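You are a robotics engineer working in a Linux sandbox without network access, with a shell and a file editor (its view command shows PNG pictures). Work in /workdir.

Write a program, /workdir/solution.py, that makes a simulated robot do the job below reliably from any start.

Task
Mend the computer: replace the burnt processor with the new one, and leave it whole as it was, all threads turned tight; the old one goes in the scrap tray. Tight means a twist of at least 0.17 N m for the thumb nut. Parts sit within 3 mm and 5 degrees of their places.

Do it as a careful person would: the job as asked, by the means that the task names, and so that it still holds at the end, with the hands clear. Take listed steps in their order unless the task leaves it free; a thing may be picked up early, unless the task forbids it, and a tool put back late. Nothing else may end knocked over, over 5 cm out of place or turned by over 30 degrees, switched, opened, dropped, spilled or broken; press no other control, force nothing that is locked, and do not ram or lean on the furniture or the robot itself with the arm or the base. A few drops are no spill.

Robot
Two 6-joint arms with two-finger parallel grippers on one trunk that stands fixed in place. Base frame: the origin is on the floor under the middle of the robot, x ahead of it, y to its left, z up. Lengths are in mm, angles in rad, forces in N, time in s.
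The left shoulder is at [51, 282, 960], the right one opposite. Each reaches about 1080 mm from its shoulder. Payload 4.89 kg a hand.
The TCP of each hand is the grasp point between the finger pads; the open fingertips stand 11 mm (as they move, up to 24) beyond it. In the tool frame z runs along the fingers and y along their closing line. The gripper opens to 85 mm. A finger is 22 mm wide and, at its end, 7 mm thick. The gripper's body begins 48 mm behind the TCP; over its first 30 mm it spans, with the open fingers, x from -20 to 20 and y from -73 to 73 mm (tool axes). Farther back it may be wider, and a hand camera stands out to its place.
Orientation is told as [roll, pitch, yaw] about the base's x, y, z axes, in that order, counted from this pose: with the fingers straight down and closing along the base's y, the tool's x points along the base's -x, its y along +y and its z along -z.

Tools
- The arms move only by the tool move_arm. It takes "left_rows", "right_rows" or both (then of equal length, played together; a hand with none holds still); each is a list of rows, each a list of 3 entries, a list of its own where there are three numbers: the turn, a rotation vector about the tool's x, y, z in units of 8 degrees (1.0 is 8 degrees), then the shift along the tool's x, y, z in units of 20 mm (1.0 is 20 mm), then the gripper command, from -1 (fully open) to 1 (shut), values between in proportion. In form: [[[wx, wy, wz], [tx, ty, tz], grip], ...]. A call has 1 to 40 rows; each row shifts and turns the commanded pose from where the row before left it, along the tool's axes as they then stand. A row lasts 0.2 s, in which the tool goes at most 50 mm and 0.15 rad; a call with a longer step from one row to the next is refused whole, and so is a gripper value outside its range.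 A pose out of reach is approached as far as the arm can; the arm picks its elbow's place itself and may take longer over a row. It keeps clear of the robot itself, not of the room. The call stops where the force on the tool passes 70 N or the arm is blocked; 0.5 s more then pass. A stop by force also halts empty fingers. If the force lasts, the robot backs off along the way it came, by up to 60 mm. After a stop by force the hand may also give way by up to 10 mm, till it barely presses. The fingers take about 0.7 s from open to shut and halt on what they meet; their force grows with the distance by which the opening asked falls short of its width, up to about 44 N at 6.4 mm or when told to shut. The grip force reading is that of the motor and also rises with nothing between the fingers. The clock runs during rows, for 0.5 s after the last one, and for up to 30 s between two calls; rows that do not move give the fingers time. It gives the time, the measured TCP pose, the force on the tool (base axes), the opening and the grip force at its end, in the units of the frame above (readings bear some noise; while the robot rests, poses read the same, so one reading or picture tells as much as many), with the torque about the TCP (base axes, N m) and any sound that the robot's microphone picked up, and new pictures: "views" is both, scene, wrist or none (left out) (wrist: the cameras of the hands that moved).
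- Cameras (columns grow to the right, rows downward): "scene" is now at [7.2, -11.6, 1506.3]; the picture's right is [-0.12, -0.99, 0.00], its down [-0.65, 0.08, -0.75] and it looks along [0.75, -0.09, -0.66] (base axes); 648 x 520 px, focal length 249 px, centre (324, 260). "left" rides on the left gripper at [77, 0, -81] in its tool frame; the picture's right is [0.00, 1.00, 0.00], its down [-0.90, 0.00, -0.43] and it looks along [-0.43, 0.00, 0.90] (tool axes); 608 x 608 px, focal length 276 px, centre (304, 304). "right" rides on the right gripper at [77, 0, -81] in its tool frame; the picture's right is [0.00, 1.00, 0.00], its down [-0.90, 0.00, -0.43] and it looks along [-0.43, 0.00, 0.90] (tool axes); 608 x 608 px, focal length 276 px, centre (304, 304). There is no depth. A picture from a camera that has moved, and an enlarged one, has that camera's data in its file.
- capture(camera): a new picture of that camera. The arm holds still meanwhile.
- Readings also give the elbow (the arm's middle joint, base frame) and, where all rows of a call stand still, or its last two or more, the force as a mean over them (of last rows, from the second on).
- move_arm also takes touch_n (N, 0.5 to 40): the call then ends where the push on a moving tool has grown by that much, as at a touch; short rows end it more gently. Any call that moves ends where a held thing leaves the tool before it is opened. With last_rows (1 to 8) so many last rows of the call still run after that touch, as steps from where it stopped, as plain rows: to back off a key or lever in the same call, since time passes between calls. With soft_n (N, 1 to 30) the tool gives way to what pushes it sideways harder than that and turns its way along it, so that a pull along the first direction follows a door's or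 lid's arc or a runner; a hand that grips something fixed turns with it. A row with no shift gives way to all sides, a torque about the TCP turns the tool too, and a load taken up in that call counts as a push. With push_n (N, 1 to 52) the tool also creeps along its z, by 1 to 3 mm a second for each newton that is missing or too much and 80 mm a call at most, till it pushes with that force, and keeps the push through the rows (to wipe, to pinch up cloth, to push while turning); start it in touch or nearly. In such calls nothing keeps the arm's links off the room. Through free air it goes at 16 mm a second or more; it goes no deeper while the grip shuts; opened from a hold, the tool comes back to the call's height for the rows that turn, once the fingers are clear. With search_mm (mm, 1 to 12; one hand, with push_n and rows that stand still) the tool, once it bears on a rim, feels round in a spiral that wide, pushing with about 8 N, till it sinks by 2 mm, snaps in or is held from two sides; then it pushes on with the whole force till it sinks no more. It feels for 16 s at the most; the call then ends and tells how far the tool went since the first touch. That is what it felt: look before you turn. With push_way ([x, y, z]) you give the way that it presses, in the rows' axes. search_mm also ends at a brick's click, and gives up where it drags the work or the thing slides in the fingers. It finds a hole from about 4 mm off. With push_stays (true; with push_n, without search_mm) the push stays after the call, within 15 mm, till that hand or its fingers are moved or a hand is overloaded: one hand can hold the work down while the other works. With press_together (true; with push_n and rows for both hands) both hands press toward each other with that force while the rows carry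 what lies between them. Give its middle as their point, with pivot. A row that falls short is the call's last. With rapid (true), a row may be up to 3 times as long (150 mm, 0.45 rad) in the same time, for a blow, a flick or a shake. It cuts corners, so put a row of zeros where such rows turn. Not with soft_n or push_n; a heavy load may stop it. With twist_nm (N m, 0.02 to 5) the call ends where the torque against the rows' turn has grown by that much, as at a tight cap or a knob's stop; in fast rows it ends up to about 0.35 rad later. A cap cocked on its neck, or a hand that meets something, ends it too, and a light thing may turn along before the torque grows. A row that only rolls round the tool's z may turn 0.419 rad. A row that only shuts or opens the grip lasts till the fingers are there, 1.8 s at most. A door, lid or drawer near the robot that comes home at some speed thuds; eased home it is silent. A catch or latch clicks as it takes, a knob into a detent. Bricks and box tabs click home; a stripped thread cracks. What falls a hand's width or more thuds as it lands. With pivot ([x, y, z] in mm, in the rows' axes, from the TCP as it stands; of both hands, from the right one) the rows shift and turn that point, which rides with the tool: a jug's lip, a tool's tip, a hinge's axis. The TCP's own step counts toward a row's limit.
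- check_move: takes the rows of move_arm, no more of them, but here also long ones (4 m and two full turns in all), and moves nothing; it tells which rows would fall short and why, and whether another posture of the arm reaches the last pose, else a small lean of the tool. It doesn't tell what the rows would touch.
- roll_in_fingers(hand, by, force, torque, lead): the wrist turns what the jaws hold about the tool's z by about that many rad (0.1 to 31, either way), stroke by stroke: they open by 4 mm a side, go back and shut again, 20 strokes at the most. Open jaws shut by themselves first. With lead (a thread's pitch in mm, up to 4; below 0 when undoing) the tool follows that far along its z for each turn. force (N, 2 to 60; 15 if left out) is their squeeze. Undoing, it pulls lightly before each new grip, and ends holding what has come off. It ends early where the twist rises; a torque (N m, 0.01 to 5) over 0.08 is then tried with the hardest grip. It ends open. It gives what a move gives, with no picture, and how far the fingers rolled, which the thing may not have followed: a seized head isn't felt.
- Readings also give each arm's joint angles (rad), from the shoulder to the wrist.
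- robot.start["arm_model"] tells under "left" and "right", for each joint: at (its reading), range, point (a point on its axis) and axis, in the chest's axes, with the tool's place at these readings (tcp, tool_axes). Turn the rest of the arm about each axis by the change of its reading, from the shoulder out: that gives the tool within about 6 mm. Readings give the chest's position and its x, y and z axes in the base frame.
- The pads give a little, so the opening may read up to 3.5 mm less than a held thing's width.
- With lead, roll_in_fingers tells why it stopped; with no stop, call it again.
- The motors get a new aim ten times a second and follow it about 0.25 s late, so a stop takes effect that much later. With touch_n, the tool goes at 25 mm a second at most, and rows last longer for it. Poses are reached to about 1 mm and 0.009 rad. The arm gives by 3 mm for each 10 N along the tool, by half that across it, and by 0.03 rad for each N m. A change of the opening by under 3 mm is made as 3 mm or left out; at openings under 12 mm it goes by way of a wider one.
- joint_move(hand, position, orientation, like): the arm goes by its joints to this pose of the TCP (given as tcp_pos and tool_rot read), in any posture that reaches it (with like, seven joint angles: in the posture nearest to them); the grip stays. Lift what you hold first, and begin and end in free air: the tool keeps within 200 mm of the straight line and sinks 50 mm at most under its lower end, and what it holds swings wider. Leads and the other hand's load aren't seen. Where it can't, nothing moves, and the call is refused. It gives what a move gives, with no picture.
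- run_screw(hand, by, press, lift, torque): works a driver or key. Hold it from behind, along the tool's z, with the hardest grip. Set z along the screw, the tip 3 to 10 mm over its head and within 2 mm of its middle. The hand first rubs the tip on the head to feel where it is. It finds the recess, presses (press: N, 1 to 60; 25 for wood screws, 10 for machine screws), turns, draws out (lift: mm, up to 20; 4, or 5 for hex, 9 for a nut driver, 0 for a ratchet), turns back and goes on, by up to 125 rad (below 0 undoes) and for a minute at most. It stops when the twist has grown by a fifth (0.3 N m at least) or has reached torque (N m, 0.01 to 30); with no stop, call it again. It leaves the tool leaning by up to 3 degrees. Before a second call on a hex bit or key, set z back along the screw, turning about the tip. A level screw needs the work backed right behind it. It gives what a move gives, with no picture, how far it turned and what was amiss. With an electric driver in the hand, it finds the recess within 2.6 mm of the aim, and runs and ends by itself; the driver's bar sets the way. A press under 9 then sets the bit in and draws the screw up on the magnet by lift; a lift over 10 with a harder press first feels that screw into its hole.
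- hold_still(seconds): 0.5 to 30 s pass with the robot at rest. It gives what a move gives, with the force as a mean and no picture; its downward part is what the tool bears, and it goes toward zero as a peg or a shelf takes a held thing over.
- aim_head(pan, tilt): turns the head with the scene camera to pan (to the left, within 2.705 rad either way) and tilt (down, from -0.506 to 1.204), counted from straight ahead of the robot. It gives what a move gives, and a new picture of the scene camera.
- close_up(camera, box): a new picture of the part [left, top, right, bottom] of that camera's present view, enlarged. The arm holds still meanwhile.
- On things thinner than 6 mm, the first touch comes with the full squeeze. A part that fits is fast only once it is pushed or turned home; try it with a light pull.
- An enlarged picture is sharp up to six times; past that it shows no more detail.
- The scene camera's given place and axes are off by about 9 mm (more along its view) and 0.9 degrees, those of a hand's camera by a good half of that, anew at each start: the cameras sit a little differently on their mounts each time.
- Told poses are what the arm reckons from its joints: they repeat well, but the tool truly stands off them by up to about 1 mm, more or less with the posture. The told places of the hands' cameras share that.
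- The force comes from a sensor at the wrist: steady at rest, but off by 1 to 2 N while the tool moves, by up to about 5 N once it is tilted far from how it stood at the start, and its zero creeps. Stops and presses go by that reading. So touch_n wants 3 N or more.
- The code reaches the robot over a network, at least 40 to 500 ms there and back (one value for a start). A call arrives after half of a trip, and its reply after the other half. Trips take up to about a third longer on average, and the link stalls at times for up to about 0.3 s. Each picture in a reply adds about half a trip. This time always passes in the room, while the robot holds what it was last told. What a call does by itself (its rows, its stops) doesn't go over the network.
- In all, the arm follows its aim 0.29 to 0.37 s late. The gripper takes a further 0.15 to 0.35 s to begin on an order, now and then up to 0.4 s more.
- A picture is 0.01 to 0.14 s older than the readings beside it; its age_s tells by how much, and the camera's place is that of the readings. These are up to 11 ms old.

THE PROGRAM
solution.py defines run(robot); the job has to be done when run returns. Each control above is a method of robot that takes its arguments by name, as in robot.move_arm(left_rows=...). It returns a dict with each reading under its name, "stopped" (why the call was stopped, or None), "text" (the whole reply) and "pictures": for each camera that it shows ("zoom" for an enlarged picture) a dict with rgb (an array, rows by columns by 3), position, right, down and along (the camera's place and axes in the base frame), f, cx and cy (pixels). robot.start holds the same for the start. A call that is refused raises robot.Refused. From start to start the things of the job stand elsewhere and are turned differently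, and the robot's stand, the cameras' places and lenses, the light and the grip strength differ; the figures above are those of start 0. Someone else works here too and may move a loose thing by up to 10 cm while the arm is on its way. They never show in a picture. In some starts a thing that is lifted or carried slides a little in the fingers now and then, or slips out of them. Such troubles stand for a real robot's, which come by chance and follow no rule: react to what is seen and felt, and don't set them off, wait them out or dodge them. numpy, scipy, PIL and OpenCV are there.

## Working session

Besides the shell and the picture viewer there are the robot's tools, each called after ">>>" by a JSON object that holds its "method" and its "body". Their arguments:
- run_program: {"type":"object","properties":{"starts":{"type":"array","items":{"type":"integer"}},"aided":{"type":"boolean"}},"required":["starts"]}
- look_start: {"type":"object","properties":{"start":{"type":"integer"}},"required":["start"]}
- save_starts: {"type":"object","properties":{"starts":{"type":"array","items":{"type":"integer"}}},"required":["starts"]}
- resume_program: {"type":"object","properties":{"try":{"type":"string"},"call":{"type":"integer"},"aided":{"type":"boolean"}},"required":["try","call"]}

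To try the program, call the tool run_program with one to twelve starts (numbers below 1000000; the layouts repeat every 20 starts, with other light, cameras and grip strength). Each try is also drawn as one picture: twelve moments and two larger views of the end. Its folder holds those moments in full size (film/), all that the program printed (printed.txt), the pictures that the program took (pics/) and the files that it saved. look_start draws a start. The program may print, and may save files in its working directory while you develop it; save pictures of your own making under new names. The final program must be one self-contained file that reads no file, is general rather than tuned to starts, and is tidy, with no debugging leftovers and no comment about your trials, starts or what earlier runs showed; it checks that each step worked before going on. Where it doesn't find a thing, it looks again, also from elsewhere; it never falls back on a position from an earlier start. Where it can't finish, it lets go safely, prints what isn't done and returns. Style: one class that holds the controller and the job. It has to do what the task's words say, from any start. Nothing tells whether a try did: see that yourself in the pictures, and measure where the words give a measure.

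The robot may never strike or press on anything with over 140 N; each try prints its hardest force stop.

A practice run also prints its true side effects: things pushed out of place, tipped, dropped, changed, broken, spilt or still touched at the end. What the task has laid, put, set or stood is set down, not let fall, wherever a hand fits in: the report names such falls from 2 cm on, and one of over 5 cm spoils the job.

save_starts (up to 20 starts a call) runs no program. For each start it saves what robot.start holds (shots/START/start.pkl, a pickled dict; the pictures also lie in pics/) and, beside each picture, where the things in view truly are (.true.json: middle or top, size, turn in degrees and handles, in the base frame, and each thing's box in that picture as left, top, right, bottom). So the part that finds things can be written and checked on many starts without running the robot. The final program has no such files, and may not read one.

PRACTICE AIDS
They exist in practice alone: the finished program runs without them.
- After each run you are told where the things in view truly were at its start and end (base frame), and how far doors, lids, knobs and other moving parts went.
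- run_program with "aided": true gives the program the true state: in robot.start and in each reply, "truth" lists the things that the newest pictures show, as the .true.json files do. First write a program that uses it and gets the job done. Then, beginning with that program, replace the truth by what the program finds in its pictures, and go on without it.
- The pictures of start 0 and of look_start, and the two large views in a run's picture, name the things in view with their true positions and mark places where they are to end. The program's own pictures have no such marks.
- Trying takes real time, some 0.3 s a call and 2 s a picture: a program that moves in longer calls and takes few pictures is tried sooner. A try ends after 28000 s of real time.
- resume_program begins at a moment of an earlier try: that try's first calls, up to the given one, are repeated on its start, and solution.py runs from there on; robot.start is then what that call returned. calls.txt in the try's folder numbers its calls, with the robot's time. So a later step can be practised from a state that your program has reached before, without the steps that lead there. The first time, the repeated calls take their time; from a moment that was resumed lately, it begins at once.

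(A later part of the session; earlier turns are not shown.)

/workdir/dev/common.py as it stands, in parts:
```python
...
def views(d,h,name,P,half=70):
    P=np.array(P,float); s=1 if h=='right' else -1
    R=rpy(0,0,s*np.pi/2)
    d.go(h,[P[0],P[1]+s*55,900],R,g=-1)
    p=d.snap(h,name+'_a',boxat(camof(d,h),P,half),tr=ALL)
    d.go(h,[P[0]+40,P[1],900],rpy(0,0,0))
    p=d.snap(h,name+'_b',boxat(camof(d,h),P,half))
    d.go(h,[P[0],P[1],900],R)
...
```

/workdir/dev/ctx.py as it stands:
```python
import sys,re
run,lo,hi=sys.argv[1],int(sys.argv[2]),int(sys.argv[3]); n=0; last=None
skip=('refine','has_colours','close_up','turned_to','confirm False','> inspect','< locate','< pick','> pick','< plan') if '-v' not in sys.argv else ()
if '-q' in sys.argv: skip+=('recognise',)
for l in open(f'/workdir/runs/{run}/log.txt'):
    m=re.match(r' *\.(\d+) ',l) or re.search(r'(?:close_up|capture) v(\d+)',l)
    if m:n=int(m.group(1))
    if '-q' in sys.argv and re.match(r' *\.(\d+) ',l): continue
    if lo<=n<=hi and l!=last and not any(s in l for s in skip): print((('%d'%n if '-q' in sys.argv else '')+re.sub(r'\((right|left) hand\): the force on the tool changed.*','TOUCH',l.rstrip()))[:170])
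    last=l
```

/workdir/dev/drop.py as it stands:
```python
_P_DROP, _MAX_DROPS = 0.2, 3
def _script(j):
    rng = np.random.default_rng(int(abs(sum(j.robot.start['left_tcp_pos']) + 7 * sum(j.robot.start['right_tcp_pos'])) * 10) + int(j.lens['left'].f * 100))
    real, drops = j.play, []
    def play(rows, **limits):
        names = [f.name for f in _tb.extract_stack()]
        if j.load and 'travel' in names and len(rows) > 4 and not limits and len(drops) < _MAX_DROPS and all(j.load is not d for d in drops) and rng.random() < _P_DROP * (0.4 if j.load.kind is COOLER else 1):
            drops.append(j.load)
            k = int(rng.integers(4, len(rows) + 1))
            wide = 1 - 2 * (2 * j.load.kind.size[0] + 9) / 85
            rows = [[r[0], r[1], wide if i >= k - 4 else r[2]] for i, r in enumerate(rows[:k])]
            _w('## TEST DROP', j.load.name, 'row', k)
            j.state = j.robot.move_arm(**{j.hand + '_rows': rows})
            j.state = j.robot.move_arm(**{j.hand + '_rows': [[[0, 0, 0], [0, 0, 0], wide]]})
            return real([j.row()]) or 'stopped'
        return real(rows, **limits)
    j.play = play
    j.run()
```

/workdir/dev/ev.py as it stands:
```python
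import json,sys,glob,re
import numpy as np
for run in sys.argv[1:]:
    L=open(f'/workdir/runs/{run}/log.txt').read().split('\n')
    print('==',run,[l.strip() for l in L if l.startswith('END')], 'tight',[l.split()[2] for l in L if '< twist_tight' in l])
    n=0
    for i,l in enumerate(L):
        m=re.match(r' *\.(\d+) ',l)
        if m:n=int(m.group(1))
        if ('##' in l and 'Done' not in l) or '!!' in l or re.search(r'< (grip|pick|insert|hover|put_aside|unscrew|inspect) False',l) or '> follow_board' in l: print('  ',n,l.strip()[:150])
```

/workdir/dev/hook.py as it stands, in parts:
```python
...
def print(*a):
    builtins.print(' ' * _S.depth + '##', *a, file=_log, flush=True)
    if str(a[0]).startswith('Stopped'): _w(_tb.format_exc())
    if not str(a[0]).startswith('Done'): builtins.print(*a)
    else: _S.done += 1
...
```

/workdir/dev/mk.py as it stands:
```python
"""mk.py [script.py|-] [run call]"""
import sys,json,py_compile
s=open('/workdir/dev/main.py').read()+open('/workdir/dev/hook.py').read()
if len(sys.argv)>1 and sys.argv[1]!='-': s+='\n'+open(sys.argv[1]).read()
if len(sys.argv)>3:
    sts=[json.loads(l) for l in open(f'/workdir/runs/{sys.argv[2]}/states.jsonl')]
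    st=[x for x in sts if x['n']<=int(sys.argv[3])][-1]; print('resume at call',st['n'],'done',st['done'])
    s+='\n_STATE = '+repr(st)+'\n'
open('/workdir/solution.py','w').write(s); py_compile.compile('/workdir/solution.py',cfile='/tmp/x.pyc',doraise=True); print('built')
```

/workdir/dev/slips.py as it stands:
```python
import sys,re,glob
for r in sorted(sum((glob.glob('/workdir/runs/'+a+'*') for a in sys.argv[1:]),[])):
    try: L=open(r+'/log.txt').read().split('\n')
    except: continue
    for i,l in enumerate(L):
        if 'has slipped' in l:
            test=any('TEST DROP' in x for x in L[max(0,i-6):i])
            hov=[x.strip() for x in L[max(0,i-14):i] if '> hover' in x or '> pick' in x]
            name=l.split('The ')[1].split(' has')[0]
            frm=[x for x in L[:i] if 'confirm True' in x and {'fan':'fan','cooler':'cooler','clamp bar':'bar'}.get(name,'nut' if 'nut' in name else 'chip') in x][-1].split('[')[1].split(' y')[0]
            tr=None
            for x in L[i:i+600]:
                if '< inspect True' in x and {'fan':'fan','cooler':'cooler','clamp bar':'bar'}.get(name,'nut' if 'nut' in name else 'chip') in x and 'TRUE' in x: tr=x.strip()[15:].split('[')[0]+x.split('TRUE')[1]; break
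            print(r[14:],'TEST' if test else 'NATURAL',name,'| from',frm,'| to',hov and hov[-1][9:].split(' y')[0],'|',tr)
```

```bash
cd /workdir; python3 dev/ctx.py 029_start31 225 300 -q | cut -c1-150; python3 - <<'EOF'
import json
for run in ('025_start31','029_start31'):
  for l in open(f'/workdir/runs/{run}/views.jsonl'):
    r=json.loads(l)
    if 205<r['n']<245: print(run,r['n'],[(t['name'],[round(a-b) for a,b in zip(t['centre'],r['org'])]) for t in r['truth'] if 'nut' in t['name'] and 'centre' in t])
EOF
```

```text
233 < inspect False cooler[-54.6 -162.7 53.5 y0.4 l-0.2,-0.1]TRUE[-138.4 -155.0 0..56 y124 t90]
233 ## Looking for the cooler.
233 > search cooler gen 0.01 (0)
235  < capture v235
237  < capture v237
241   < confirm True cooler_side[-140.2 -151.2 0.0 y-56.0 l0.0,0.0]TRUE[-138.4 -155.0 0..56 y124 t90]
241  < inspect True cooler_side[-140.2 -151.2 0.0 y-56.0 l0.0,0.0]TRUE[-138.4 -155.0 0..56 y124 t90]
241 < search True
241## off
241> locate cooler
245  < confirm True cooler_side[-140.3 -151.1 0.0 y-56.0 l0.0,0.0]TRUE[-138.4 -155.0 0..56 y124 t90]
245 < inspect True cooler_side[-140.3 -151.1 0.0 y-56.0 l0.0,0.0]TRUE[-138.4 -155.0 0..56 y124 t90]
245> turn_up cooler
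245  > grip cooler right [0.0 0.0 64.3 y-90.0 l0.0,0.0] None
247   < confirm True cooler_side[-140.3 -151.2 0.0 y-55.9 l0.0,0.0]TRUE[-138.4 -155.0 0..56 y124 t90]
249   < lower -0.69 at [-139.7 -151.4 63.6 y-146.1 l0.0,-0.1] goal [-140.3 -151.2 64.3 y-145.9 l0.0,0.0]
250  < grip True hold [0.2 0.0 -63.9 y90.1 l-0.0,-0.1]
251 > put_aside righting_places
251  > hover [-25.0 -180.9 10.4 y90.0 l43.0,0.0] 17
255   < check_hold None hold [0.5 0.2 -63.8 y90.1 l-0.0,-0.1] at [-24.1 -181.4 29.3 y89.8 l43.3,0.1]TRUE[-24.4 -198.0 19..86 y270 t46]
255  < hover True
255  > touch_down [-25.0 -180.9 10.4 y90.0 l43.0,0.0]
257   < lower 3.32 at [-25.9 -225.3 56.3 y-0.4 l43.3,0.0] goal [-25.4 -224.6 53.0 y-0.0 l43.0,0.1]
257  < touch_down -0.68
258 < put_aside True
258< turn_up None
258> locate cooler
263  < confirm True cooler[-25.8 -220.4 -0.6 y90.4 l0.0,0.0]TRUE[-26.4 -221.0 0..38 y-90 t0]
263 < inspect True cooler[-25.8 -220.4 -0.6 y90.4 l0.0,0.0]TRUE[-26.4 -221.0 0..38 y-90 t0]
263 > grip cooler right [0.0 0.0 30.7 y-90.0 l0.0,0.0] None
265  < confirm True cooler[-25.7 -220.5 0.0 y90.4 l0.0,0.0]TRUE[-26.4 -221.0 0..38 y-90 t0]
267  < lower 0.08 at [-26.0 -220.9 30.8 y0.4 l-0.3,0.0] goal [-25.7 -220.5 30.7 y0.4 l0.0,0.0]
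268 < grip True hold [0.6 0.0 -31.1 y90.0 l0.2,0.0]
269> insert
269 > hover [-59.7 -0.0 30.3 y0.0 l0.0,0.0] 65.00
273  < check_hold None hold [0.3 0.0 -30.9 y89.8 l0.2,0.0] at [-59.6 1.0 96.0 y0.1 l-0.2,0.1]TRUE[-60.4 1.0 96..134 y180 t0]
273 < hover True
273 > touch_down [-59.7 -0.0 30.3 y0.0 l0.0,0.0]
275  < lower 4.12 at [-59.2 -0.0 61.3 y-89.7 l-0.1,0.3] goal [-59.7 0.2 57.2 y-89.8 l-0.0,0.2]
275 < touch_down 0.12
275< insert True
276> locate cooler
282  < confirm True cooler[-59.6 -0.4 30.3 y0.1 l0.0,0.0]TRUE[-60.4 -1.0 30..69 y180 t0]
282 < inspect True cooler[-59.6 -0.4 30.3 y0.1 l0.0,0.0]TRUE[-60.4 -1.0 30..69 y180 t0]
282## in
283END t 574.4 wall 800.7851858139038
025_start31 207 [('thumb nut', [-130, 130, 7]), ('thumb nut', [-131, -156, 7])]
025_start31 213 [('thumb nut', [-130, 130, 7]), ('thumb nut', [-131, -156, 7])]
025_start31 215 [('thumb nut', [-130, 130, 7]), ('thumb nut', [-131, -156, 7])]
025_start31 219 [('thumb nut', [-130, 130, 7]), ('thumb nut', [-131, -156, 7])]
025_start31 230 [('thumb nut', [-130, 130, 7]), ('thumb nut', [-355, -188, -742])]
025_start31 232 [('thumb nut', [-130, 130, 7]), ('thumb nut', [-355, -188, -742])]
025_start31 234 [('thumb nut', [-130, 130, 7]), ('thumb nut', [-355, -188, -742])]
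025_start31 236 [('thumb nut', [-130, 130, 7]), ('thumb nut', [-355, -188, -742])]
025_start31 238 [('thumb nut', [-130, 130, 7]), ('thumb nut', [-355, -188, -742])]
025_start31 240 [('thumb nut', [-130, 130, 7]), ('thumb nut', [-355, -188, -742])]
025_start31 242 [('thumb nut', [-130, 130, 7]), ('thumb nut', [-355, -188, -742])]
025_start31 244 [('thumb nut', [-130, 130, 7]), ('thumb nut', [-355, -188, -742])]
029_start31 231 [('thumb nut', [-130, 130, 7]), ('thumb nut', [-355, -188, -742])]
029_start31 233 [('thumb nut', [-130, 130, 7]), ('thumb nut', [-355, -188, -742])]
029_start31 235 [('thumb nut', [-130, 130, 7]), ('thumb nut', [-355, -188, -742])]
029_start31 237 [('thumb nut', [-130, 130, 7]), ('thumb nut', [-355, -188, -742])]
029_start31 239 [('thumb nut', [-130, 130, 7]), ('thumb nut', [-355, -188, -742])]
029_start31 241 [('thumb nut', [-130, 130, 7]), ('thumb nut', [-355, -188, -742])]
029_start31 243 [('thumb nut', [-130, 130, 7]), ('thumb nut', [-355, -188, -742])]
```

```bash
cd /workdir; cp dev/main.py dev/main_028.py; python3 dev/mk.py dev/drop.py
```

```text
built
```

>>> {"method": "run_program", "body": {"starts": [40,41,42,43,44,45,46,47,49,50,52,55], "aided": true}}

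```text
start 40: the program ran to its end; ended at 1154 s after 576 calls; force stops 0; side effects: none; picture: runs/030_start40/film.png
truly, at the start (base frame, mm): new processor middle [905.0, 50.0, 760.0], turned -90.0 degrees; copper cooler middle [755.0, -120.0, 798.0], turned -90.0 degrees; cooler fan middle [755.0, -120.0, 811.0], turned -90.0 degrees; clamp bar middle [755.0, -120.0, 821.0], turned -90.0 degrees; thumb nut middle [755.0, -78.0, 831.0], turned -90.0 degrees; thumb nut middle [755.0, -162.0, 831.0], turned -90.0 degrees; retro scrap top [915.0, -310.0, 753.0], turned -90.0 degrees
truly, at the end (base frame, mm): new processor middle [755.0, -120.0, 776.0], turned -90.0 degrees; copper cooler middle [699.0, 55.0, 768.0], turned -90.0 degrees; cooler fan middle [759.0, -305.0, 755.0], turned -90.0 degrees; clamp bar middle [700.0, -306.0, 752.0], turned -90.0 degrees; thumb nut middle [763.0, -243.0, 761.0], turned -146.0 degrees; thumb nut middle [789.0, 25.0, 756.0], turned -178.0 degrees; burnt processor middle [914.0, -311.0, 756.0], turned 179.0 degrees; retro scrap top [915.0, -310.0, 753.0], turned -90.0 degrees
The first nut has slipped out of the fingers.
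The burnt processor has slipped out of the fingers.
The new processor has slipped out of the fingers.
Stopped: the new processor could not be put in its place
Not done: fit the new processor; put back the cooler; put back the fan; put back the clamp bar; put back the first nut; put back the second nut; tighten the first nut; tighten the second nut; see that the burnt processor is still in the tray

start 41: the program ran to its end; ended at 1457 s after 679 calls; force stops 0; side effects: none; picture: runs/030_start41/film.png
truly, at the start (base frame, mm): new processor middle [905.0, 150.0, 760.0], turned -90.0 degrees; copper cooler middle [755.0, -20.0, 798.0], turned -90.0 degrees; cooler fan middle [755.0, -20.0, 811.0], turned -90.0 degrees; clamp bar middle [755.0, -20.0, 821.0], turned -90.0 degrees; thumb nut middle [755.0, 22.0, 831.0], turned -90.0 degrees; thumb nut middle [755.0, -62.0, 831.0], turned -90.0 degrees; retro scrap top [915.0, -210.0, 753.0], turned -90.0 degrees
truly, at the end (base frame, mm): copper cooler middle [754.0, -19.0, 798.0], turned -90.0 degrees; cooler fan middle [754.0, -20.0, 811.0], turned -180.0 degrees; clamp bar middle [754.0, -19.0, 821.0], turned -89.0 degrees; thumb nut middle [754.0, 22.0, 831.0], turned 77.0 degrees; thumb nut middle [754.0, -62.0, 831.0], turned -141.0 degrees; burnt processor middle [914.0, -210.0, 756.0], turned 180.0 degrees; retro scrap top [915.0, -210.0, 753.0], turned -90.0 degrees
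The fan has slipped out of the fingers.
Looking for the fan.

start 42: the program ran to its end; ended at 1074 s after 569 calls; force stops 0; side effects: none; picture: runs/030_start42/film.png
truly, at the start (base frame, mm): new processor middle [905.0, 150.0, 760.0], turned -90.0 degrees; copper cooler middle [755.0, -20.0, 798.0], turned -90.0 degrees; cooler fan middle [755.0, -20.0, 811.0], turned -90.0 degrees; clamp bar middle [755.0, -20.0, 821.0], turned -90.0 degrees; thumb nut middle [755.0, 22.0, 831.0], turned -90.0 degrees; thumb nut middle [755.0, -62.0, 831.0], turned -90.0 degrees; retro scrap top [915.0, -210.0, 753.0], turned -90.0 degrees; scrap tray middle [915.0, -210.0, 760.0], turned -90.0 degrees; computer mainboard middle [780.0, -30.0, 791.0], turned -90.0 degrees; computer work board middle [815.0, -20.0, 748.0], turned -90.0 degrees
truly, at the end (base frame, mm): new processor middle [755.0, -20.0, 776.0], turned -90.0 degrees; copper cooler middle [755.0, -20.0, 798.0], turned -90.0 degrees; cooler fan middle [755.0, -20.0, 811.0], turned -90.0 degrees; clamp bar middle [755.0, -21.0, 821.0], turned -90.0 degrees; thumb nut middle [755.0, 22.0, 831.0], turned -129.0 degrees; thumb nut middle [755.0, -62.0, 831.0], turned -132.0 degrees; burnt processor middle [918.0, -207.0, 756.0], turned 89.0 degrees; retro scrap top [917.0, -211.0, 753.0], turned -91.0 degrees
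The burnt processor has slipped out of the fingers.

start 43: the program ran to its end; ended at 1241 s after 621 calls; force stops 0; side effects: none; picture: runs/030_start43/film.png
truly, at the start (base frame, mm): new processor middle [905.0, 150.0, 760.0], turned -90.0 degrees; copper cooler middle [755.0, -20.0, 798.0], turned -90.0 degrees; cooler fan middle [755.0, -20.0, 811.0], turned -90.0 degrees; clamp bar middle [755.0, -20.0, 821.0], turned -90.0 degrees; thumb nut middle [755.0, 22.0, 831.0], turned -90.0 degrees; thumb nut middle [755.0, -62.0, 831.0], turned -90.0 degrees; retro scrap top [915.0, -210.0, 753.0], turned -90.0 degrees; computer mainboard middle [780.0, -30.0, 791.0], turned -90.0 degrees
truly, at the end (base frame, mm): new processor middle [755.0, -20.0, 776.0], turned -90.0 degrees; copper cooler middle [756.0, -20.0, 798.0], turned -90.0 degrees; cooler fan middle [755.0, -20.0, 811.0], turned -90.0 degrees; clamp bar middle [755.0, -20.0, 821.0], turned -90.0 degrees; thumb nut middle [755.0, 22.0, 831.0], turned 83.0 degrees; thumb nut middle [755.0, -62.0, 831.0], turned 0.0 degrees; burnt processor middle [915.0, -210.0, 756.0], turned 180.0 degrees; retro scrap top [915.0, -210.0, 753.0], turned -90.0 degrees
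The first nut has slipped out of the fingers.
The second nut has slipped out of the fingers.
Looking for the second nut.

start 44: the program ran to its end; ended at 1607 s after 704 calls; force stops 0; side effects: none; picture: runs/030_start44/film.png
truly, at the start (base frame, mm): new processor middle [955.0, 200.0, 760.0], turned -90.0 degrees; copper cooler middle [805.0, 30.0, 798.0], turned -90.0 degrees; cooler fan middle [805.0, 30.0, 811.0], turned -90.0 degrees; clamp bar middle [805.0, 30.0, 821.0], turned -90.0 degrees; thumb nut middle [805.0, 72.0, 831.0], turned -90.0 degrees; thumb nut middle [805.0, -12.0, 831.0], turned -90.0 degrees; retro scrap top [965.0, -160.0, 753.0], turned -90.0 degrees
truly, at the end (base frame, mm): new processor middle [805.0, 30.0, 776.0], turned -90.0 degrees; copper cooler middle [804.0, 30.0, 798.0], turned -90.0 degrees; cooler fan middle [804.0, 30.0, 811.0], turned -90.0 degrees; clamp bar middle [804.0, 30.0, 821.0], turned -90.0 degrees; thumb nut middle [805.0, 72.0, 831.0], turned -36.0 degrees; thumb nut middle [805.0, -12.0, 831.0], turned 55.0 degrees; burnt processor middle [964.0, -160.0, 756.0], turned -179.0 degrees; retro scrap top [965.0, -160.0, 753.0], turned -90.0 degrees
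The fan has slipped out of the fingers.

start 45: the program ran to its end; ended at 1766 s after 659 calls; force stops 0; side effects: none; picture: runs/030_start45/film.png
truly, at the start (base frame, mm): new processor middle [905.0, 250.0, 760.0], turned -90.0 degrees; copper cooler middle [755.0, 80.0, 798.0], turned -90.0 degrees; cooler fan middle [755.0, 80.0, 811.0], turned -90.0 degrees; clamp bar middle [755.0, 80.0, 821.0], turned -90.0 degrees; thumb nut middle [755.0, 122.0, 831.0], turned -90.0 degrees; thumb nut middle [755.0, 38.0, 831.0], turned -90.0 degrees; retro scrap top [915.0, -110.0, 753.0], turned -90.0 degrees; computer mainboard middle [780.0, 70.0, 791.0], turned -90.0 degrees; scrap tray middle [915.0, -110.0, 760.0], turned -90.0 degrees; computer work board middle [815.0, 80.0, 748.0], turned -90.0 degrees
truly, at the end (base frame, mm): copper cooler middle [755.0, 80.0, 798.0], turned -90.0 degrees; cooler fan middle [755.0, 80.0, 811.0], turned 90.0 degrees; clamp bar middle [755.0, 80.0, 821.0], turned -90.0 degrees; thumb nut middle [755.0, 122.0, 831.0], turned 59.0 degrees; thumb nut middle [755.0, 38.0, 831.0], turned 81.0 degrees; burnt processor middle [915.0, -110.0, 756.0], turned -179.0 degrees; retro scrap top [915.0, -110.0, 753.0], turned -90.0 degrees
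The second nut has slipped out of the fingers.
The fan has slipped out of the fingers.
Looking for the fan.

start 46: the program ran to its end; ended at 1658 s after 699 calls; force stops 0; side effects: none; picture: runs/030_start46/film.png
truly, at the start (base frame, mm): new processor middle [905.0, 150.0, 760.0], turned -90.0 degrees; copper cooler middle [755.0, -20.0, 798.0], turned -90.0 degrees; cooler fan middle [755.0, -20.0, 811.0], turned -90.0 degrees; clamp bar middle [755.0, -20.0, 821.0], turned -90.0 degrees; thumb nut middle [755.0, 22.0, 831.0], turned -90.0 degrees; thumb nut middle [755.0, -62.0, 831.0], turned -90.0 degrees; retro scrap top [915.0, -210.0, 753.0], turned -90.0 degrees; scrap tray middle [915.0, -210.0, 760.0], turned -90.0 degrees; computer mainboard middle [780.0, -30.0, 791.0], turned -90.0 degrees
truly, at the end (base frame, mm): new processor middle [755.0, -20.0, 776.0], turned -90.0 degrees; copper cooler middle [755.0, -20.0, 798.0], turned -90.0 degrees; cooler fan middle [754.0, -20.0, 811.0], turned -90.0 degrees; clamp bar middle [755.0, -20.0, 821.0], turned -90.0 degrees; thumb nut middle [755.0, 22.0, 831.0], turned -107.0 degrees; thumb nut middle [755.0, -62.0, 831.0], turned 58.0 degrees; burnt processor middle [915.0, -210.0, 756.0], turned 180.0 degrees; retro scrap top [915.0, -210.0, 753.0], turned -90.0 degrees
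The first nut has slipped out of the fingers.
The clamp bar has slipped out of the fingers.
Looking for the clamp bar.
The fan has slipped out of the fingers.
Looking for the fan.
Looking for the fan.
The new processor has slipped out of the fingers.

start 47: the program ran to its end; ended at 1327 s after 623 calls; force stops 0; side effects: none; picture: runs/030_start47/film.png
truly, at the start (base frame, mm): new processor middle [905.0, 200.0, 760.0], turned -90.0 degrees; copper cooler middle [755.0, 30.0, 798.0], turned -90.0 degrees; cooler fan middle [755.0, 30.0, 811.0], turned -90.0 degrees; clamp bar middle [755.0, 30.0, 821.0], turned -90.0 degrees; thumb nut middle [755.0, 72.0, 831.0], turned -90.0 degrees; thumb nut middle [755.0, -12.0, 831.0], turned -90.0 degrees; retro scrap top [915.0, -160.0, 753.0], turned -90.0 degrees; scrap tray middle [915.0, -160.0, 760.0], turned -90.0 degrees; computer mainboard middle [780.0, 20.0, 791.0], turned -90.0 degrees; computer work board middle [815.0, 30.0, 748.0], turned -90.0 degrees
truly, at the end (base frame, mm): new processor middle [755.0, 30.0, 776.0], turned -90.0 degrees; copper cooler middle [755.0, 30.0, 798.0], turned -90.0 degrees; cooler fan middle [755.0, 29.0, 811.0], turned -90.0 degrees; clamp bar middle [755.0, 30.0, 821.0], turned -90.0 degrees; thumb nut middle [755.0, 72.0, 831.0], turned 45.0 degrees; thumb nut middle [755.0, -12.0, 831.0], turned -33.0 degrees; burnt processor middle [914.0, -161.0, 756.0], turned -180.0 degrees; retro scrap top [915.0, -160.0, 753.0], turned -90.0 degrees
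The first nut has slipped out of the fingers.
Looking for the first nut.
The clamp bar has slipped out of the fingers.
The new processor has slipped out of the fingers.

start 49: the program ran to its end; ended at 1122 s after 555 calls; force stops 0; side effects: none; picture: runs/030_start49/film.png
truly, at the start (base frame, mm): new processor middle [905.0, 100.0, 760.0], turned -90.0 degrees; copper cooler middle [755.0, -70.0, 798.0], turned -90.0 degrees; cooler fan middle [755.0, -70.0, 811.0], turned -90.0 degrees; clamp bar middle [755.0, -70.0, 821.0], turned -90.0 degrees; thumb nut middle [755.0, -28.0, 831.0], turned -90.0 degrees; thumb nut middle [755.0, -112.0, 831.0], turned -90.0 degrees; retro scrap top [915.0, -260.0, 753.0], turned -90.0 degrees; computer mainboard middle [780.0, -80.0, 791.0], turned -90.0 degrees; scrap tray middle [915.0, -260.0, 760.0], turned -90.0 degrees; computer work board middle [815.0, -70.0, 748.0], turned -90.0 degrees
truly, at the end (base frame, mm): new processor middle [756.0, -69.0, 776.0], turned -90.0 degrees; copper cooler middle [756.0, -69.0, 798.0], turned -90.0 degrees; cooler fan middle [756.0, -69.0, 811.0], turned -91.0 degrees; clamp bar middle [756.0, -69.0, 821.0], turned -90.0 degrees; thumb nut middle [756.0, -28.0, 831.0], turned -168.0 degrees; thumb nut middle [756.0, -112.0, 831.0], turned 20.0 degrees; burnt processor middle [914.0, -259.0, 756.0], turned -180.0 degrees; retro scrap top [916.0, -260.0, 753.0], turned -90.0 degrees
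The second nut has slipped out of the fingers.
Looking for the second nut.

start 50: the program ran to its end; ended at 1325 s after 663 calls; force stops 0; side effects: none; picture: runs/030_start50/film.png
truly, at the start (base frame, mm): new processor middle [955.0, 200.0, 760.0], turned -90.0 degrees; copper cooler middle [805.0, 30.0, 798.0], turned -90.0 degrees; cooler fan middle [805.0, 30.0, 811.0], turned -90.0 degrees; clamp bar middle [805.0, 30.0, 821.0], turned -90.0 degrees; thumb nut middle [805.0, 72.0, 831.0], turned -90.0 degrees; thumb nut middle [805.0, -12.0, 831.0], turned -90.0 degrees; retro scrap top [965.0, -160.0, 753.0], turned -90.0 degrees; computer mainboard middle [830.0, 20.0, 791.0], turned -90.0 degrees; scrap tray middle [965.0, -160.0, 760.0], turned -90.0 degrees
truly, at the end (base frame, mm): new processor middle [805.0, 30.0, 776.0], turned -90.0 degrees; copper cooler middle [805.0, 30.0, 798.0], turned -90.0 degrees; cooler fan middle [805.0, 30.0, 811.0], turned -90.0 degrees; clamp bar middle [804.0, 30.0, 821.0], turned -90.0 degrees; thumb nut middle [805.0, 72.0, 831.0], turned -36.0 degrees; thumb nut middle [805.0, -12.0, 831.0], turned 54.0 degrees; burnt processor middle [958.0, -160.0, 756.0], turned 1.0 degrees; retro scrap top [960.0, -160.0, 753.0], turned -89.0 degrees
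The burnt processor has slipped out of the fingers.
The cooler has slipped out of the fingers.

start 52: the program ran to its end; ended at 1420 s after 629 calls; force stops 0; side effects: none; picture: runs/030_start52/film.png
truly, at the start (base frame, mm): new processor middle [905.0, 100.0, 760.0], turned -90.0 degrees; copper cooler middle [755.0, -70.0, 798.0], turned -90.0 degrees; cooler fan middle [755.0, -70.0, 811.0], turned -90.0 degrees; clamp bar middle [755.0, -70.0, 821.0], turned -90.0 degrees; thumb nut middle [755.0, -28.0, 831.0], turned -90.0 degrees; thumb nut middle [755.0, -112.0, 831.0], turned -90.0 degrees; retro scrap top [915.0, -260.0, 753.0], turned -90.0 degrees; computer mainboard middle [780.0, -80.0, 791.0], turned -90.0 degrees; computer work board middle [815.0, -70.0, 748.0], turned -90.0 degrees; scrap tray middle [915.0, -260.0, 760.0], turned -90.0 degrees
truly, at the end (base frame, mm): new processor middle [756.0, -70.0, 776.0], turned -90.0 degrees; copper cooler middle [755.0, -70.0, 798.0], turned -90.0 degrees; cooler fan middle [755.0, -70.0, 811.0], turned -90.0 degrees; clamp bar middle [755.0, -70.0, 821.0], turned -90.0 degrees; thumb nut middle [755.0, -28.0, 831.0], turned -168.0 degrees; thumb nut middle [755.0, -112.0, 831.0], turned -128.0 degrees; burnt processor middle [914.0, -260.0, 756.0], turned 0.0 degrees; retro scrap top [915.0, -260.0, 753.0], turned -90.0 degrees
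The burnt processor has slipped out of the fingers.
Looking for the burnt processor.

start 55: the program ran to its end; ended at 1764 s after 604 calls; force stops 0; side effects: none; picture: runs/030_start55/film.png
truly, at the start (base frame, mm): new processor middle [905.0, 50.0, 760.0], turned -90.0 degrees; copper cooler middle [755.0, -120.0, 798.0], turned -90.0 degrees; cooler fan middle [755.0, -120.0, 811.0], turned -90.0 degrees; clamp bar middle [755.0, -120.0, 821.0], turned -90.0 degrees; thumb nut middle [755.0, -78.0, 831.0], turned -90.0 degrees; thumb nut middle [755.0, -162.0, 831.0], turned -90.0 degrees; retro scrap top [915.0, -310.0, 753.0], turned -90.0 degrees; scrap tray middle [915.0, -310.0, 760.0], turned -90.0 degrees; computer mainboard middle [780.0, -130.0, 791.0], turned -90.0 degrees
truly, at the end (base frame, mm): new processor middle [905.0, 50.0, 760.0], turned -90.0 degrees; copper cooler middle [700.0, 56.0, 768.0], turned -90.0 degrees; cooler fan middle [820.0, -275.0, 755.0], turned -90.0 degrees; clamp bar middle [700.0, -305.0, 752.0], turned -90.0 degrees; thumb nut middle [745.0, -275.0, 756.0], turned 178.0 degrees; thumb nut middle [790.0, 25.0, 756.0], turned -175.0 degrees; burnt processor middle [791.0, -172.0, 783.0], turned -26.0 degrees; retro scrap top [915.0, -310.0, 753.0], turned -90.0 degrees
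The burnt processor has slipped out of the fingers.
Looking for the burnt processor.
Looking for the burnt processor.
Stopped: the burnt processor is out of reach
Not done: scrap the burnt processor; read the mark of the socket; fit the new processor; put back the cooler; put back the fan; put back the clamp bar; put back the first nut; put back the second nut; tighten the first nut; tighten the second nut; see that the burnt processor is still in the tray
```

```bash
cd /workdir; python3 dev/slips.py 030; python3 dev/ev.py 030_start40 030_start55; python3 dev/ctx.py 030_start40 300 400 -q | cut -c1-150 | head -90
```

```text
030_start40 TEST first nut | from -59.7 42.1 74.7 | to -70.0 -155.0 0.0 | nut_side[-52.4 -123.0 -5..29 y-56 t90]
030_start40 TEST burnt processor | from -59.7 0.1 24.2 | to 100.4 -189.9 4.0 | chip[-47.4 -18.0 24..38 y-4 t9]
030_start40 TEST new processor | from 90.4 170.4 8.0 | to -25.0 205.0 0.0 | chip[48.6 183.0 0..6 y1 t0]
030_start41 TEST fan | from -10.5 234.8 0.0 | to -60.4 0.9 55.8 | fan_over[-50.4 121.0 0..30 y187 t157]
030_start42 TEST burnt processor | from -60.2 -0.2 24.2 | to 98.4 -189.8 4.0 | chip[46.6 -155.0 0..33 y270 t45]
030_start43 TEST first nut | from -59.7 42.2 74.7 | to -25.0 130.0 0.0 | nut[-30.4 119.0 0..15 y-19 t0]
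030_start43 TEST second nut | from -70.3 -154.5 0.0 | to -59.7 -41.6 74.7 | nut_over[-71.4 -144.0 0..15 y224 t180]
030_start44 TEST fan | from -59.3 0.5 55.8 | to -70.0 190.0 0.0 | fan_over[-28.4 132.0 0..28 y142 t161]
030_start45 TEST second nut | from -59.6 -41.8 74.7 | to -70.0 145.0 0.0 | nut[-64.4 48.0 89..104 y21 t0]
030_start45 TEST fan | from -70.6 189.8 0.0 | to -60.3 -0.0 55.8 | None
030_start46 NATURAL first nut | from -59.7 42.2 74.7 | to -25.0 130.0 0.0 | nut[-32.4 116.0 0..15 y-34 t0]
030_start46 TEST clamp bar | from -59.9 -0.2 68.7 | to -115.0 -185.0 0.0 | bar_side[-92.4 -103.0 0..67 y0 t37]
030_start46 TEST fan | from -59.6 -0.0 55.8 | to 5.0 -155.0 0.0 | fan_side[-56.4 -13.0 56..84 y-2 t14]
030_start46 NATURAL new processor | from 89.9 170.1 8.0 | to -59.9 0.2 24.2 | chip[93.6 170.0 8..14 y2 t0]
030_start47 TEST first nut | from -59.7 42.1 74.7 | to -25.0 130.0 0.0 | nut_side[-48.4 178.0 -4..27 y87 t90]
030_start47 TEST clamp bar | from -59.7 0.0 68.7 | to -130.0 -185.0 0.0 | bar_side[-204.4 -118.0 -9..-3 y-13 t0]
030_start47 TEST new processor | from 90.3 170.1 8.0 | to -59.8 0.3 24.2 | chip[49.6 125.0 0..6 y1 t0]
030_start49 TEST second nut | from -59.7 -41.8 74.7 | to -70.0 -155.0 0.0 | nut[-90.4 -231.0 0..15 y67 t0]
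030_start50 TEST burnt processor | from -59.9 0.2 24.2 | to 100.1 -189.8 8.0 | chip[48.6 -106.0 0..26 y-79 t31]
030_start50 TEST cooler | from -115.2 -184.4 0.0 | to -59.9 -0.0 30.3 | cooler[-100.4 -139.0 0..55 y0 t10]
030_start52 TEST burnt processor | from -59.7 0.1 24.2 | to 100.3 -189.8 4.0 | chip_over[64.6 -104.0 -2..23 y265 t151]
030_start55 TEST burnt processor | from -59.7 0.1 24.2 | to 100.4 -189.9 4.0 | None
== 030_start40 ['END t 1154.0 wall 1749.2172853946686'] tight []
   165 ## TEST DROP first nut row 22
   168 ## The first nut has slipped out of the fingers.
   169 < hover False
   169 < put_aside False
   245 ## TEST DROP burnt processor row 4
   248 ## The burnt processor has slipped out of the fingers.
   249 < hover False
   298 ## TEST DROP new processor row 5
   301 ## The new processor has slipped out of the fingers.
   302 < hover False
   302 < put_aside False
   317 < grip False
   317 < pick False
   328 < grip False
   328 < pick False
   352 < grip False
   352 < pick False
   363 < grip False
   363 < pick False
   387 < grip False
   387 < pick False
   398 < grip False
   398 < pick False
   422 < grip False
   422 < pick False
   433 < grip False
   433 < pick False
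   455 < grip False
   455 < pick False
   465 < grip False
   465 < pick False
   488 < grip False
   488 < pick False
   498 < grip False
   498 < pick False
   521 < grip False
   521 < pick False
   531 < grip False
   531 < pick False
   554 < grip False
   554 < pick False
   574 ## Stopped: the new processor could not be put in its place
   574 ## Not done: fit the new processor; put back the cooler; put back the fan; put back the clamp bar; put back the first nut; put back the second nut; ti
== 030_start55 ['END t 1763.7 wall 2886.9180207252502'] tight []
   247 ## TEST DROP burnt processor row 5
   250 ## The burnt processor has slipped out of the fingers.
   251 < hover False
   265 < inspect False chip[6.9 -79.3 63.1 y-37.7 l0.1,-0.1]TRUE[-24.4 -52.0 16..52 y64 t47]
   265 ## Looking for the burnt processor.
   277 < inspect False chip[6.9 -79.3 63.1 y-37.7 l0.1,-0.1]TRUE[-24.4 -52.0 16..52 y64 t47]
   277 < inspect False chip[6.9 -79.3 63.1 y-37.7 l0.1,-0.1]TRUE[-24.4 -52.0 16..52 y64 t47]
   289 < inspect False chip[6.9 -79.3 63.1 y-37.7 l0.1,-0.1]TRUE[-24.4 -52.0 16..52 y64 t47]
   293 < inspect False chip[6.9 -79.3 63.1 y-37.7 l0.1,-0.1]TRUE[-24.4 -52.0 16..52 y64 t47]
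   297 < inspect False chip[6.9 -79.3 63.1 y-37.7 l0.1,-0.1]TRUE[-24.4 -52.0 16..52 y64 t47]
   299 < inspect False chip[6.9 -79.3 63.1 y-37.7 l0.1,-0.1]TRUE[-24.4 -52.0 16..52 y64 t47]
   310 < inspect False chip[6.9 -79.3 63.1 y-37.7 l0.1,-0.1]TRUE[-24.4 -52.0 16..52 y64 t47]
   320 < inspect False chip[6.9 -79.3 63.1 y-37.7 l0.1,-0.1]TRUE[-24.4 -52.0 16..52 y64 t47]
   325 < inspect False chip[6.9 -79.3 63.1 y-37.7 l0.1,-0.1]TRUE[-24.4 -52.0 16..52 y64 t47]
   335 < inspect False chip[6.9 -79.3 63.1 y-37.7 l0.1,-0.1]
   348 < inspect False chip[6.9 -79.3 63.1 y-37.7 l0.1,-0.1]
   360 < inspect False chip[6.9 -79.3 63.1 y-37.7 l0.1,-0.1]
   375 < inspect False chip[6.9 -79.3 63.1 y-37.7 l0.1,-0.1]TRUE[-24.4 -52.0 16..52 y64 t47]
   385 < inspect False chip[6.9 -79.3 63.1 y-37.7 l0.1,-0.1]TRUE[-24.4 -52.0 16..52 y64 t47]
   411 < inspect False chip[6.9 -79.3 63.1 y-37.7 l0.1,-0.1]TRUE[-24.4 -52.0 16..52 y64 t47]
   417 < inspect False chip[6.9 -79.3 63.1 y-37.7 l0.1,-0.1]TRUE[-24.4 -52.0 16..52 y64 t47]
   434 < inspect False chip[6.9 -79.3 63.1 y-37.7 l0.1,-0.1]TRUE[-24.4 -52.0 16..52 y64 t47]
   467 < inspect False chip[6.9 -79.3 63.1 y-37.7 l0.1,-0.1]TRUE[-24.4 -52.0 16..52 y64 t47]
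   484 < grip False
   484 < pick False
   498 < inspect False chip[-140.1 176.4 -1.4 y-0.4 l-0.1,-59.6]TRUE[-24.4 -52.0 16..52 y64 t47]
   498 ## Looking for the burnt processor.
   524 < inspect False chip[-140.1 176.4 -1.4 y-0.4 l-0.1,-59.6]TRUE[-24.4 -52.0 16..52 y64 t47]
   526 < inspect False chip[-140.1 176.4 -1.4 y-0.4 l-0.1,-59.6]TRUE[-24.4 -52.0 16..52 y64 t47]
   528 < inspect False chip[-140.1 176.4 -1.4 y-0.4 l-0.1,-59.6]TRUE[-24.4 -52.0 16..52 y64 t47]
   546 < inspect False chip[-140.1 176.4 -1.4 y-0.4 l-0.1,-59.6]
   558 < inspect False chip[-140.1 176.4 -1.4 y-0.4 l-0.1,-59.6]TRUE[-24.4 -52.0 16..52 y64 t47]
   575 < inspect False chip[-140.1 176.4 -1.4 y-0.4 l-0.1,-59.6]TRUE[-24.4 -52.0 16..52 y64 t47]
   585 < inspect False chip[-140.1 176.4 -1.4 y-0.4 l-0.1,-59.6]TRUE[-24.4 -52.0 16..52 y64 t47]
   590 < inspect False chip[-140.1 176.4 -1.4 y-0.4 l-0.1,-59.6]TRUE[-24.4 -52.0 16..52 y64 t47]
   602 ## Stopped: the burnt processor is out of reach
   602 ## Not done: scrap the burnt processor; read the mark of the socket; fit the new processor; put back the cooler; put back the fan; put back the clamp 
301  ## The new processor has slipped out of the fingers.
302 < hover False
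302< put_aside False
302> locate new processor
311  < confirm True chip[49.8 182.3 -1.5 y0.9 l0.0,0.0]TRUE[48.6 183.0 0..6 y1 t0]
311 < inspect True chip[49.8 182.3 -1.5 y0.9 l0.0,0.0]TRUE[48.6 183.0 0..6 y1 t0]
311 > grip new processor left [0.0 0.0 19.9 y-90.0 l0.0,0.0] None
314  < confirm True chip[49.2 183.0 0.0 y1.0 l0.0,0.0]TRUE[48.6 183.0 0..6 y1 t0]
317  < lower 8.77 at [50.0 183.3 28.7 y-88.8 l0.3,-0.2] goal [49.2 183.0 19.9 y-89.0 l0.0,0.0]
317 < grip False
317> locate new processor
322  < confirm True chip[49.3 183.0 0.0 y1.1 l0.0,0.0]TRUE[48.6 183.0 0..6 y1 t0]
322 < inspect True chip[49.3 183.0 0.0 y1.1 l0.0,0.0]TRUE[48.6 183.0 0..6 y1 t0]
322 > grip new processor left [0.0 0.0 19.9 y-90.0 l0.0,0.0] None
325  < confirm True chip[49.1 183.1 0.0 y1.0 l0.0,0.0]TRUE[48.6 183.0 0..6 y1 t0]
328  < lower 8.67 at [49.6 182.5 28.6 y-89.1 l-0.2,0.1] goal [49.1 183.1 19.9 y-89.0 l0.0,0.0]
328 < grip False
328> locate new processor
333  < confirm True chip[49.2 183.0 0.0 y1.0 l0.0,0.0]TRUE[48.6 183.0 0..6 y1 t0]
333 < inspect True chip[49.2 183.0 0.0 y1.0 l0.0,0.0]TRUE[48.6 183.0 0..6 y1 t0]
333> neighbours new processor
333< neighbours ()
333> drag new processor
338 < lower 6.17 at [49.2 182.3 30.1 y-135.1 l-0.2,-0.0] goal [49.2 183.0 23.9 y-135.0 l0.0,0.0]
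341< drag None
341> locate new processor
346  < confirm True chip[48.3 182.3 0.0 y0.8 l0.0,0.0]TRUE[47.6 182.0 0..6 y1 t0]
346 < inspect True chip[48.3 182.3 0.0 y0.8 l0.0,0.0]TRUE[47.6 182.0 0..6 y1 t0]
346 > grip new processor left [0.0 0.0 19.9 y-90.0 l0.0,0.0] None
349  < confirm True chip[48.1 182.3 0.0 y0.8 l0.0,0.0]TRUE[47.6 182.0 0..6 y1 t0]
352  < lower 8.97 at [48.3 182.2 28.9 y-89.1 l-0.1,0.0] goal [48.1 182.3 19.9 y-89.2 l0.0,0.0]
352 < grip False
352> locate new processor
357  < confirm True chip[47.9 182.3 0.0 y0.7 l0.0,0.0]TRUE[47.6 182.0 0..6 y1 t0]
357 < inspect True chip[47.9 182.3 0.0 y0.7 l0.0,0.0]TRUE[47.6 182.0 0..6 y1 t0]
357 > grip new processor left [0.0 0.0 19.9 y-90.0 l0.0,0.0] None
360  < confirm True chip[48.1 182.4 0.0 y0.8 l0.0,0.0]TRUE[47.6 182.0 0..6 y1 t0]
363  < lower 8.97 at [48.1 182.2 28.9 y-89.2 l-0.1,-0.2] goal [48.1 182.4 19.9 y-89.2 l0.0,0.0]
363 < grip False
363> locate new processor
368  < confirm True chip[48.0 182.3 0.0 y0.8 l0.0,0.0]TRUE[47.6 182.0 0..6 y1 t0]
368 < inspect True chip[48.0 182.3 0.0 y0.8 l0.0,0.0]TRUE[47.6 182.0 0..6 y1 t0]
368> neighbours new processor
368< neighbours ()
368> drag new processor
373 < lower 6.17 at [47.8 181.6 30.1 y-134.9 l0.2,-0.2] goal [48.0 182.3 23.9 y-135.0 l0.0,0.0]
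376< drag None
376> locate new processor
381  < confirm True chip[46.7 181.2 0.0 y0.1 l0.0,0.0]TRUE[46.6 181.0 0..6 y0 t0]
381 < inspect True chip[46.7 181.2 0.0 y0.1 l0.0,0.0]TRUE[46.6 181.0 0..6 y0 t0]
381 > grip new processor left [0.0 0.0 19.9 y-90.0 l0.0,0.0] None
384  < confirm True chip[46.7 181.3 0.0 y0.1 l0.0,0.0]TRUE[46.6 181.0 0..6 y0 t0]
387  < lower 8.37 at [46.9 181.2 28.3 y-89.7 l0.2,-0.2] goal [46.7 181.3 19.9 y-89.9 l0.0,0.0]
387 < grip False
387> locate new processor
392  < confirm True chip[46.8 181.2 0.0 y0.1 l0.0,0.0]TRUE[46.6 181.0 0..6 y0 t0]
392 < inspect True chip[46.8 181.2 0.0 y0.1 l0.0,0.0]TRUE[46.6 181.0 0..6 y0 t0]
392 > grip new processor left [0.0 0.0 19.9 y-90.0 l0.0,0.0] None
395  < confirm True chip[46.7 181.2 0.0 y0.1 l0.0,0.0]TRUE[46.6 181.0 0..6 y0 t0]
398  < lower 8.67 at [47.8 181.0 28.6 y-90.1 l-0.1,-0.2] goal [46.7 181.2 19.9 y-89.9 l0.0,0.0]
398 < grip False
398> locate new processor
```

```bash
cd /workdir; python3 dev/ctx.py 030_start55 250 300 -v | grep -v '^ *\.[0-9]' | cut -c1-170 | head -70; cat dev/show.py
```

```text
  ## The burnt processor has slipped out of the fingers.
 < hover False
< into_tray None
> locate scrap tray
 > inspect scrap tray scrap tray 2
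  < close_up v254
   < refine <tray [100.4 -189.8 0.0 y-0.0 l0.0,0.0] 1.00> (v254)tray
  < recognise (<tray [100.4 -189.8 0.0 y-0.0 l0.0,0.0] 1.00>)
  < confirm False tray[100.4 -189.9 0.0 y0.0 l0.0,0.0]TRUE[99.6 -190.0 0..22 y0 t0]
  < close_up v256
   < refine <tray [100.3 -190.2 0.0 y0.0 l0.0,0.0] 1.00> (v256)tray
  < recognise (<tray [100.3 -190.2 0.0 y0.0 l0.0,0.0] 1.00>)
  < refine <tray [100.4 -190.0 0.0 y0.0 l0.0,0.0] 1.00> (v254,v256)tray
  < refine <tray [100.4 -190.0 0.0 y0.0 l0.0,0.0] 1.00> (v256,v254)tray
  < confirm True tray[100.4 -190.0 0.0 y0.0 l0.0,0.0]TRUE[99.6 -190.0 0..22 y0 t0]
 < inspect True tray[100.4 -190.0 0.0 y0.0 l0.0,0.0]TRUE[99.6 -190.0 0..22 y0 t0]
< locate None
> locate burnt processor
 > inspect burnt processor burnt processor 2
  < close_up v258
   < refine <chip [-30.8 -58.4 -11.8 y-26.0 l0.0,0.0] 0.62> (v258)chip
   < has_colours False
   < refine <chip [-32.1 -57.7 -11.6 y-27.7 l0.0,0.0] 0.68> (v258)chip
   < has_colours False
   < refine <chip [-31.2 -56.3 0.0 y-31.0 l0.0,0.0] 0.55> (v258)chip
   < refine <chip [-23.6 -46.5 16.0 y-26.7 l0.0,0.0] 0.41> (v258)chip
   < refine <chip_over [-32.2 -57.6 -14.9 y-28.0 l0.0,0.0] 0.71> (v258)chip_over
   < has_colours False
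   < refine <chip_over [-31.9 -56.2 -8.9 y-30.1 l9.9,3.4] 0.68> (v258)chip_over
   < has_colours False
   < refine <chip_over [-32.1 -58.0 -16.5 y-27.1 l0.0,0.0] 0.71> (v258)chip_over
   < refine <chip_over [38.8 -49.7 4.0 y2.8 l0.0,0.0] 0.58> (v258)chip_over
   < refine <chip [-25.2 -54.2 16.0 y-28.1 l0.0,0.0] 0.69> (v258)chip
   < refine <chip [-28.6 -59.6 -12.5 y-26.7 l0.0,0.0] 0.74> (v258)chip
   < refine <chip [-32.1 -57.3 -10.3 y-28.2 l0.0,0.0] 0.67> (v258)chip
   < has_colours False
   < refine <chip [5.8 -111.6 83.9 y-0.5 l-5.9,1.0] 0.65> (v258)chip
   < has_colours False
   < refine <chip_over [-32.4 -57.9 -17.0 y-27.2 l0.0,0.0] 0.72> (v258)chip_over
   < refine <chip_over [-32.4 -57.9 -16.8 y-27.3 l0.0,0.0] 0.72> (v258)chip_over
   < refine <chip_over [3.1 -115.4 75.6 y-0.3 l0.0,0.0] 0.61> (v258)chip_over
   < has_colours False
   < refine <chip [-30.9 -55.5 4.0 y-31.6 l0.0,0.0] 0.58> (v258)chip
   < refine <chip [-30.3 -54.2 -11.6 y-29.4 l31.0,-10.9] 0.77> (v258)chip
   < has_colours False
   < refine <chip [-30.0 -53.7 -7.4 y-29.2 l32.1,-11.7] 0.77> (v258)chip
   < has_colours False
   < refine <chip [5.2 -80.1 85.1 y0.0 l0.0,0.0] 0.48> (v258)chip
   < refine <chip_over [-29.4 -51.9 -12.2 y-29.3 l31.7,-11.0] 0.78> (v258)chip_over
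   < has_colours False
   < refine <chip_over [-29.3 -51.7 -10.5 y-29.3 l32.1,-11.3] 0.79> (v258)chip_over
   < has_colours False
   < refine <chip_over [-32.4 -57.7 -15.9 y-27.7 l0.0,0.0] 0.70> (v258)chip_over
   < refine <chip_over [5.4 -78.8 79.8 y0.1 l0.0,0.0] 0.41> (v258)chip_over
   < refine <chip [13.4 -145.8 -71.2 y0.3 l-54.1,2.6] 0.65> (v258)chip
   < refine <chip [-6.8 -148.6 -79.3 y-0.7 l-52.1,-4.0] 0.52> (v258)chip
   < refine <chip [10.6 -93.1 3.1 y-9.0 l-68.8,-17.4] 0.86> (v258)chip
   < has_colours False
   < refine <chip [12.4 -93.5 1.7 y-1.0 l-68.2,-1.5] 1.00> (v258)chip
   < has_colours False
   < refine <chip_over [40.4 -161.0 -117.5 y-0.1 l0.0,0.0] 0.28> (v258)chip_over
   < refine <chip_over [4.1 -161.0 -117.9 y-0.2 l0.0,0.0] 0.38> (v258)chip_over
   < refine <chip_over [9.4 -130.1 -149.5 y0.1 l0.0,0.0] 0.39> (v258)chip_over
   < refine <chip_over [2.3 -129.5 -147.2 y-0.4 l0.0,0.0] 0.42> (v258)chip_over
  < recognise (<chip [-25.2 -54.2 16.0 y-28.1 l0.0,0.0] 0.69>)
  < confirm False chip[6.9 -79.3 63.1 y-37.7 l0.1,-0.1]TRUE[-24.4 -52.0 16..52 y64 t47]
  < close_up v260
   < refine <chip [-17.8 -42.4 16.0 y-17.6 l0.0,0.0] 0.51> (v260)chip
   < refine <chip [-17.9 -43.4 16.0 y-20.3 l0.0,0.0] 0.52> (v260)chip
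   < refine <chip [-17.1 -40.4 16.0 y-17.8 l0.0,0.0] 0.49> (v260)chip
exec(open('/workdir/dev/rl.py').read())
run=sys.argv[1]; ns=[int(a) for a in sys.argv[2:]]
fs=[rec(run,n)['file'] for n in ns]
sheet([np.array(Image.open(f).convert('RGB')) for f in fs],4 if len(ns)>3 else 3,400 if len(ns)>3 else 560,ns)Traceback (most recent call last):
  File "/workdir/dev/ctx.py", line 9, in <module>
    if lo<=n<=hi and l!=last and not any(s in l for s in skip): print((('%d'%n if '-q' in sys.argv else '')+re.sub(r'\((right|left) hand\): the force on the tool changed.*','TOUCH',l.rstrip()))[:170])
                                                                ~~~~~^^^^^^^^^^^^^^^^^^^^^^^^^^^^^^^^^^^^^^^^^^^^^^^^^^^^^^^^^^^^^^^^^^^^^^^^^^^^^^^^^^^^^^^^^^^^^^^^^^^^^^^^^^^^^^^^^^^^^^^^^^^^^^^^^^^
BrokenPipeError: [Errno 32] Broken pipe
```

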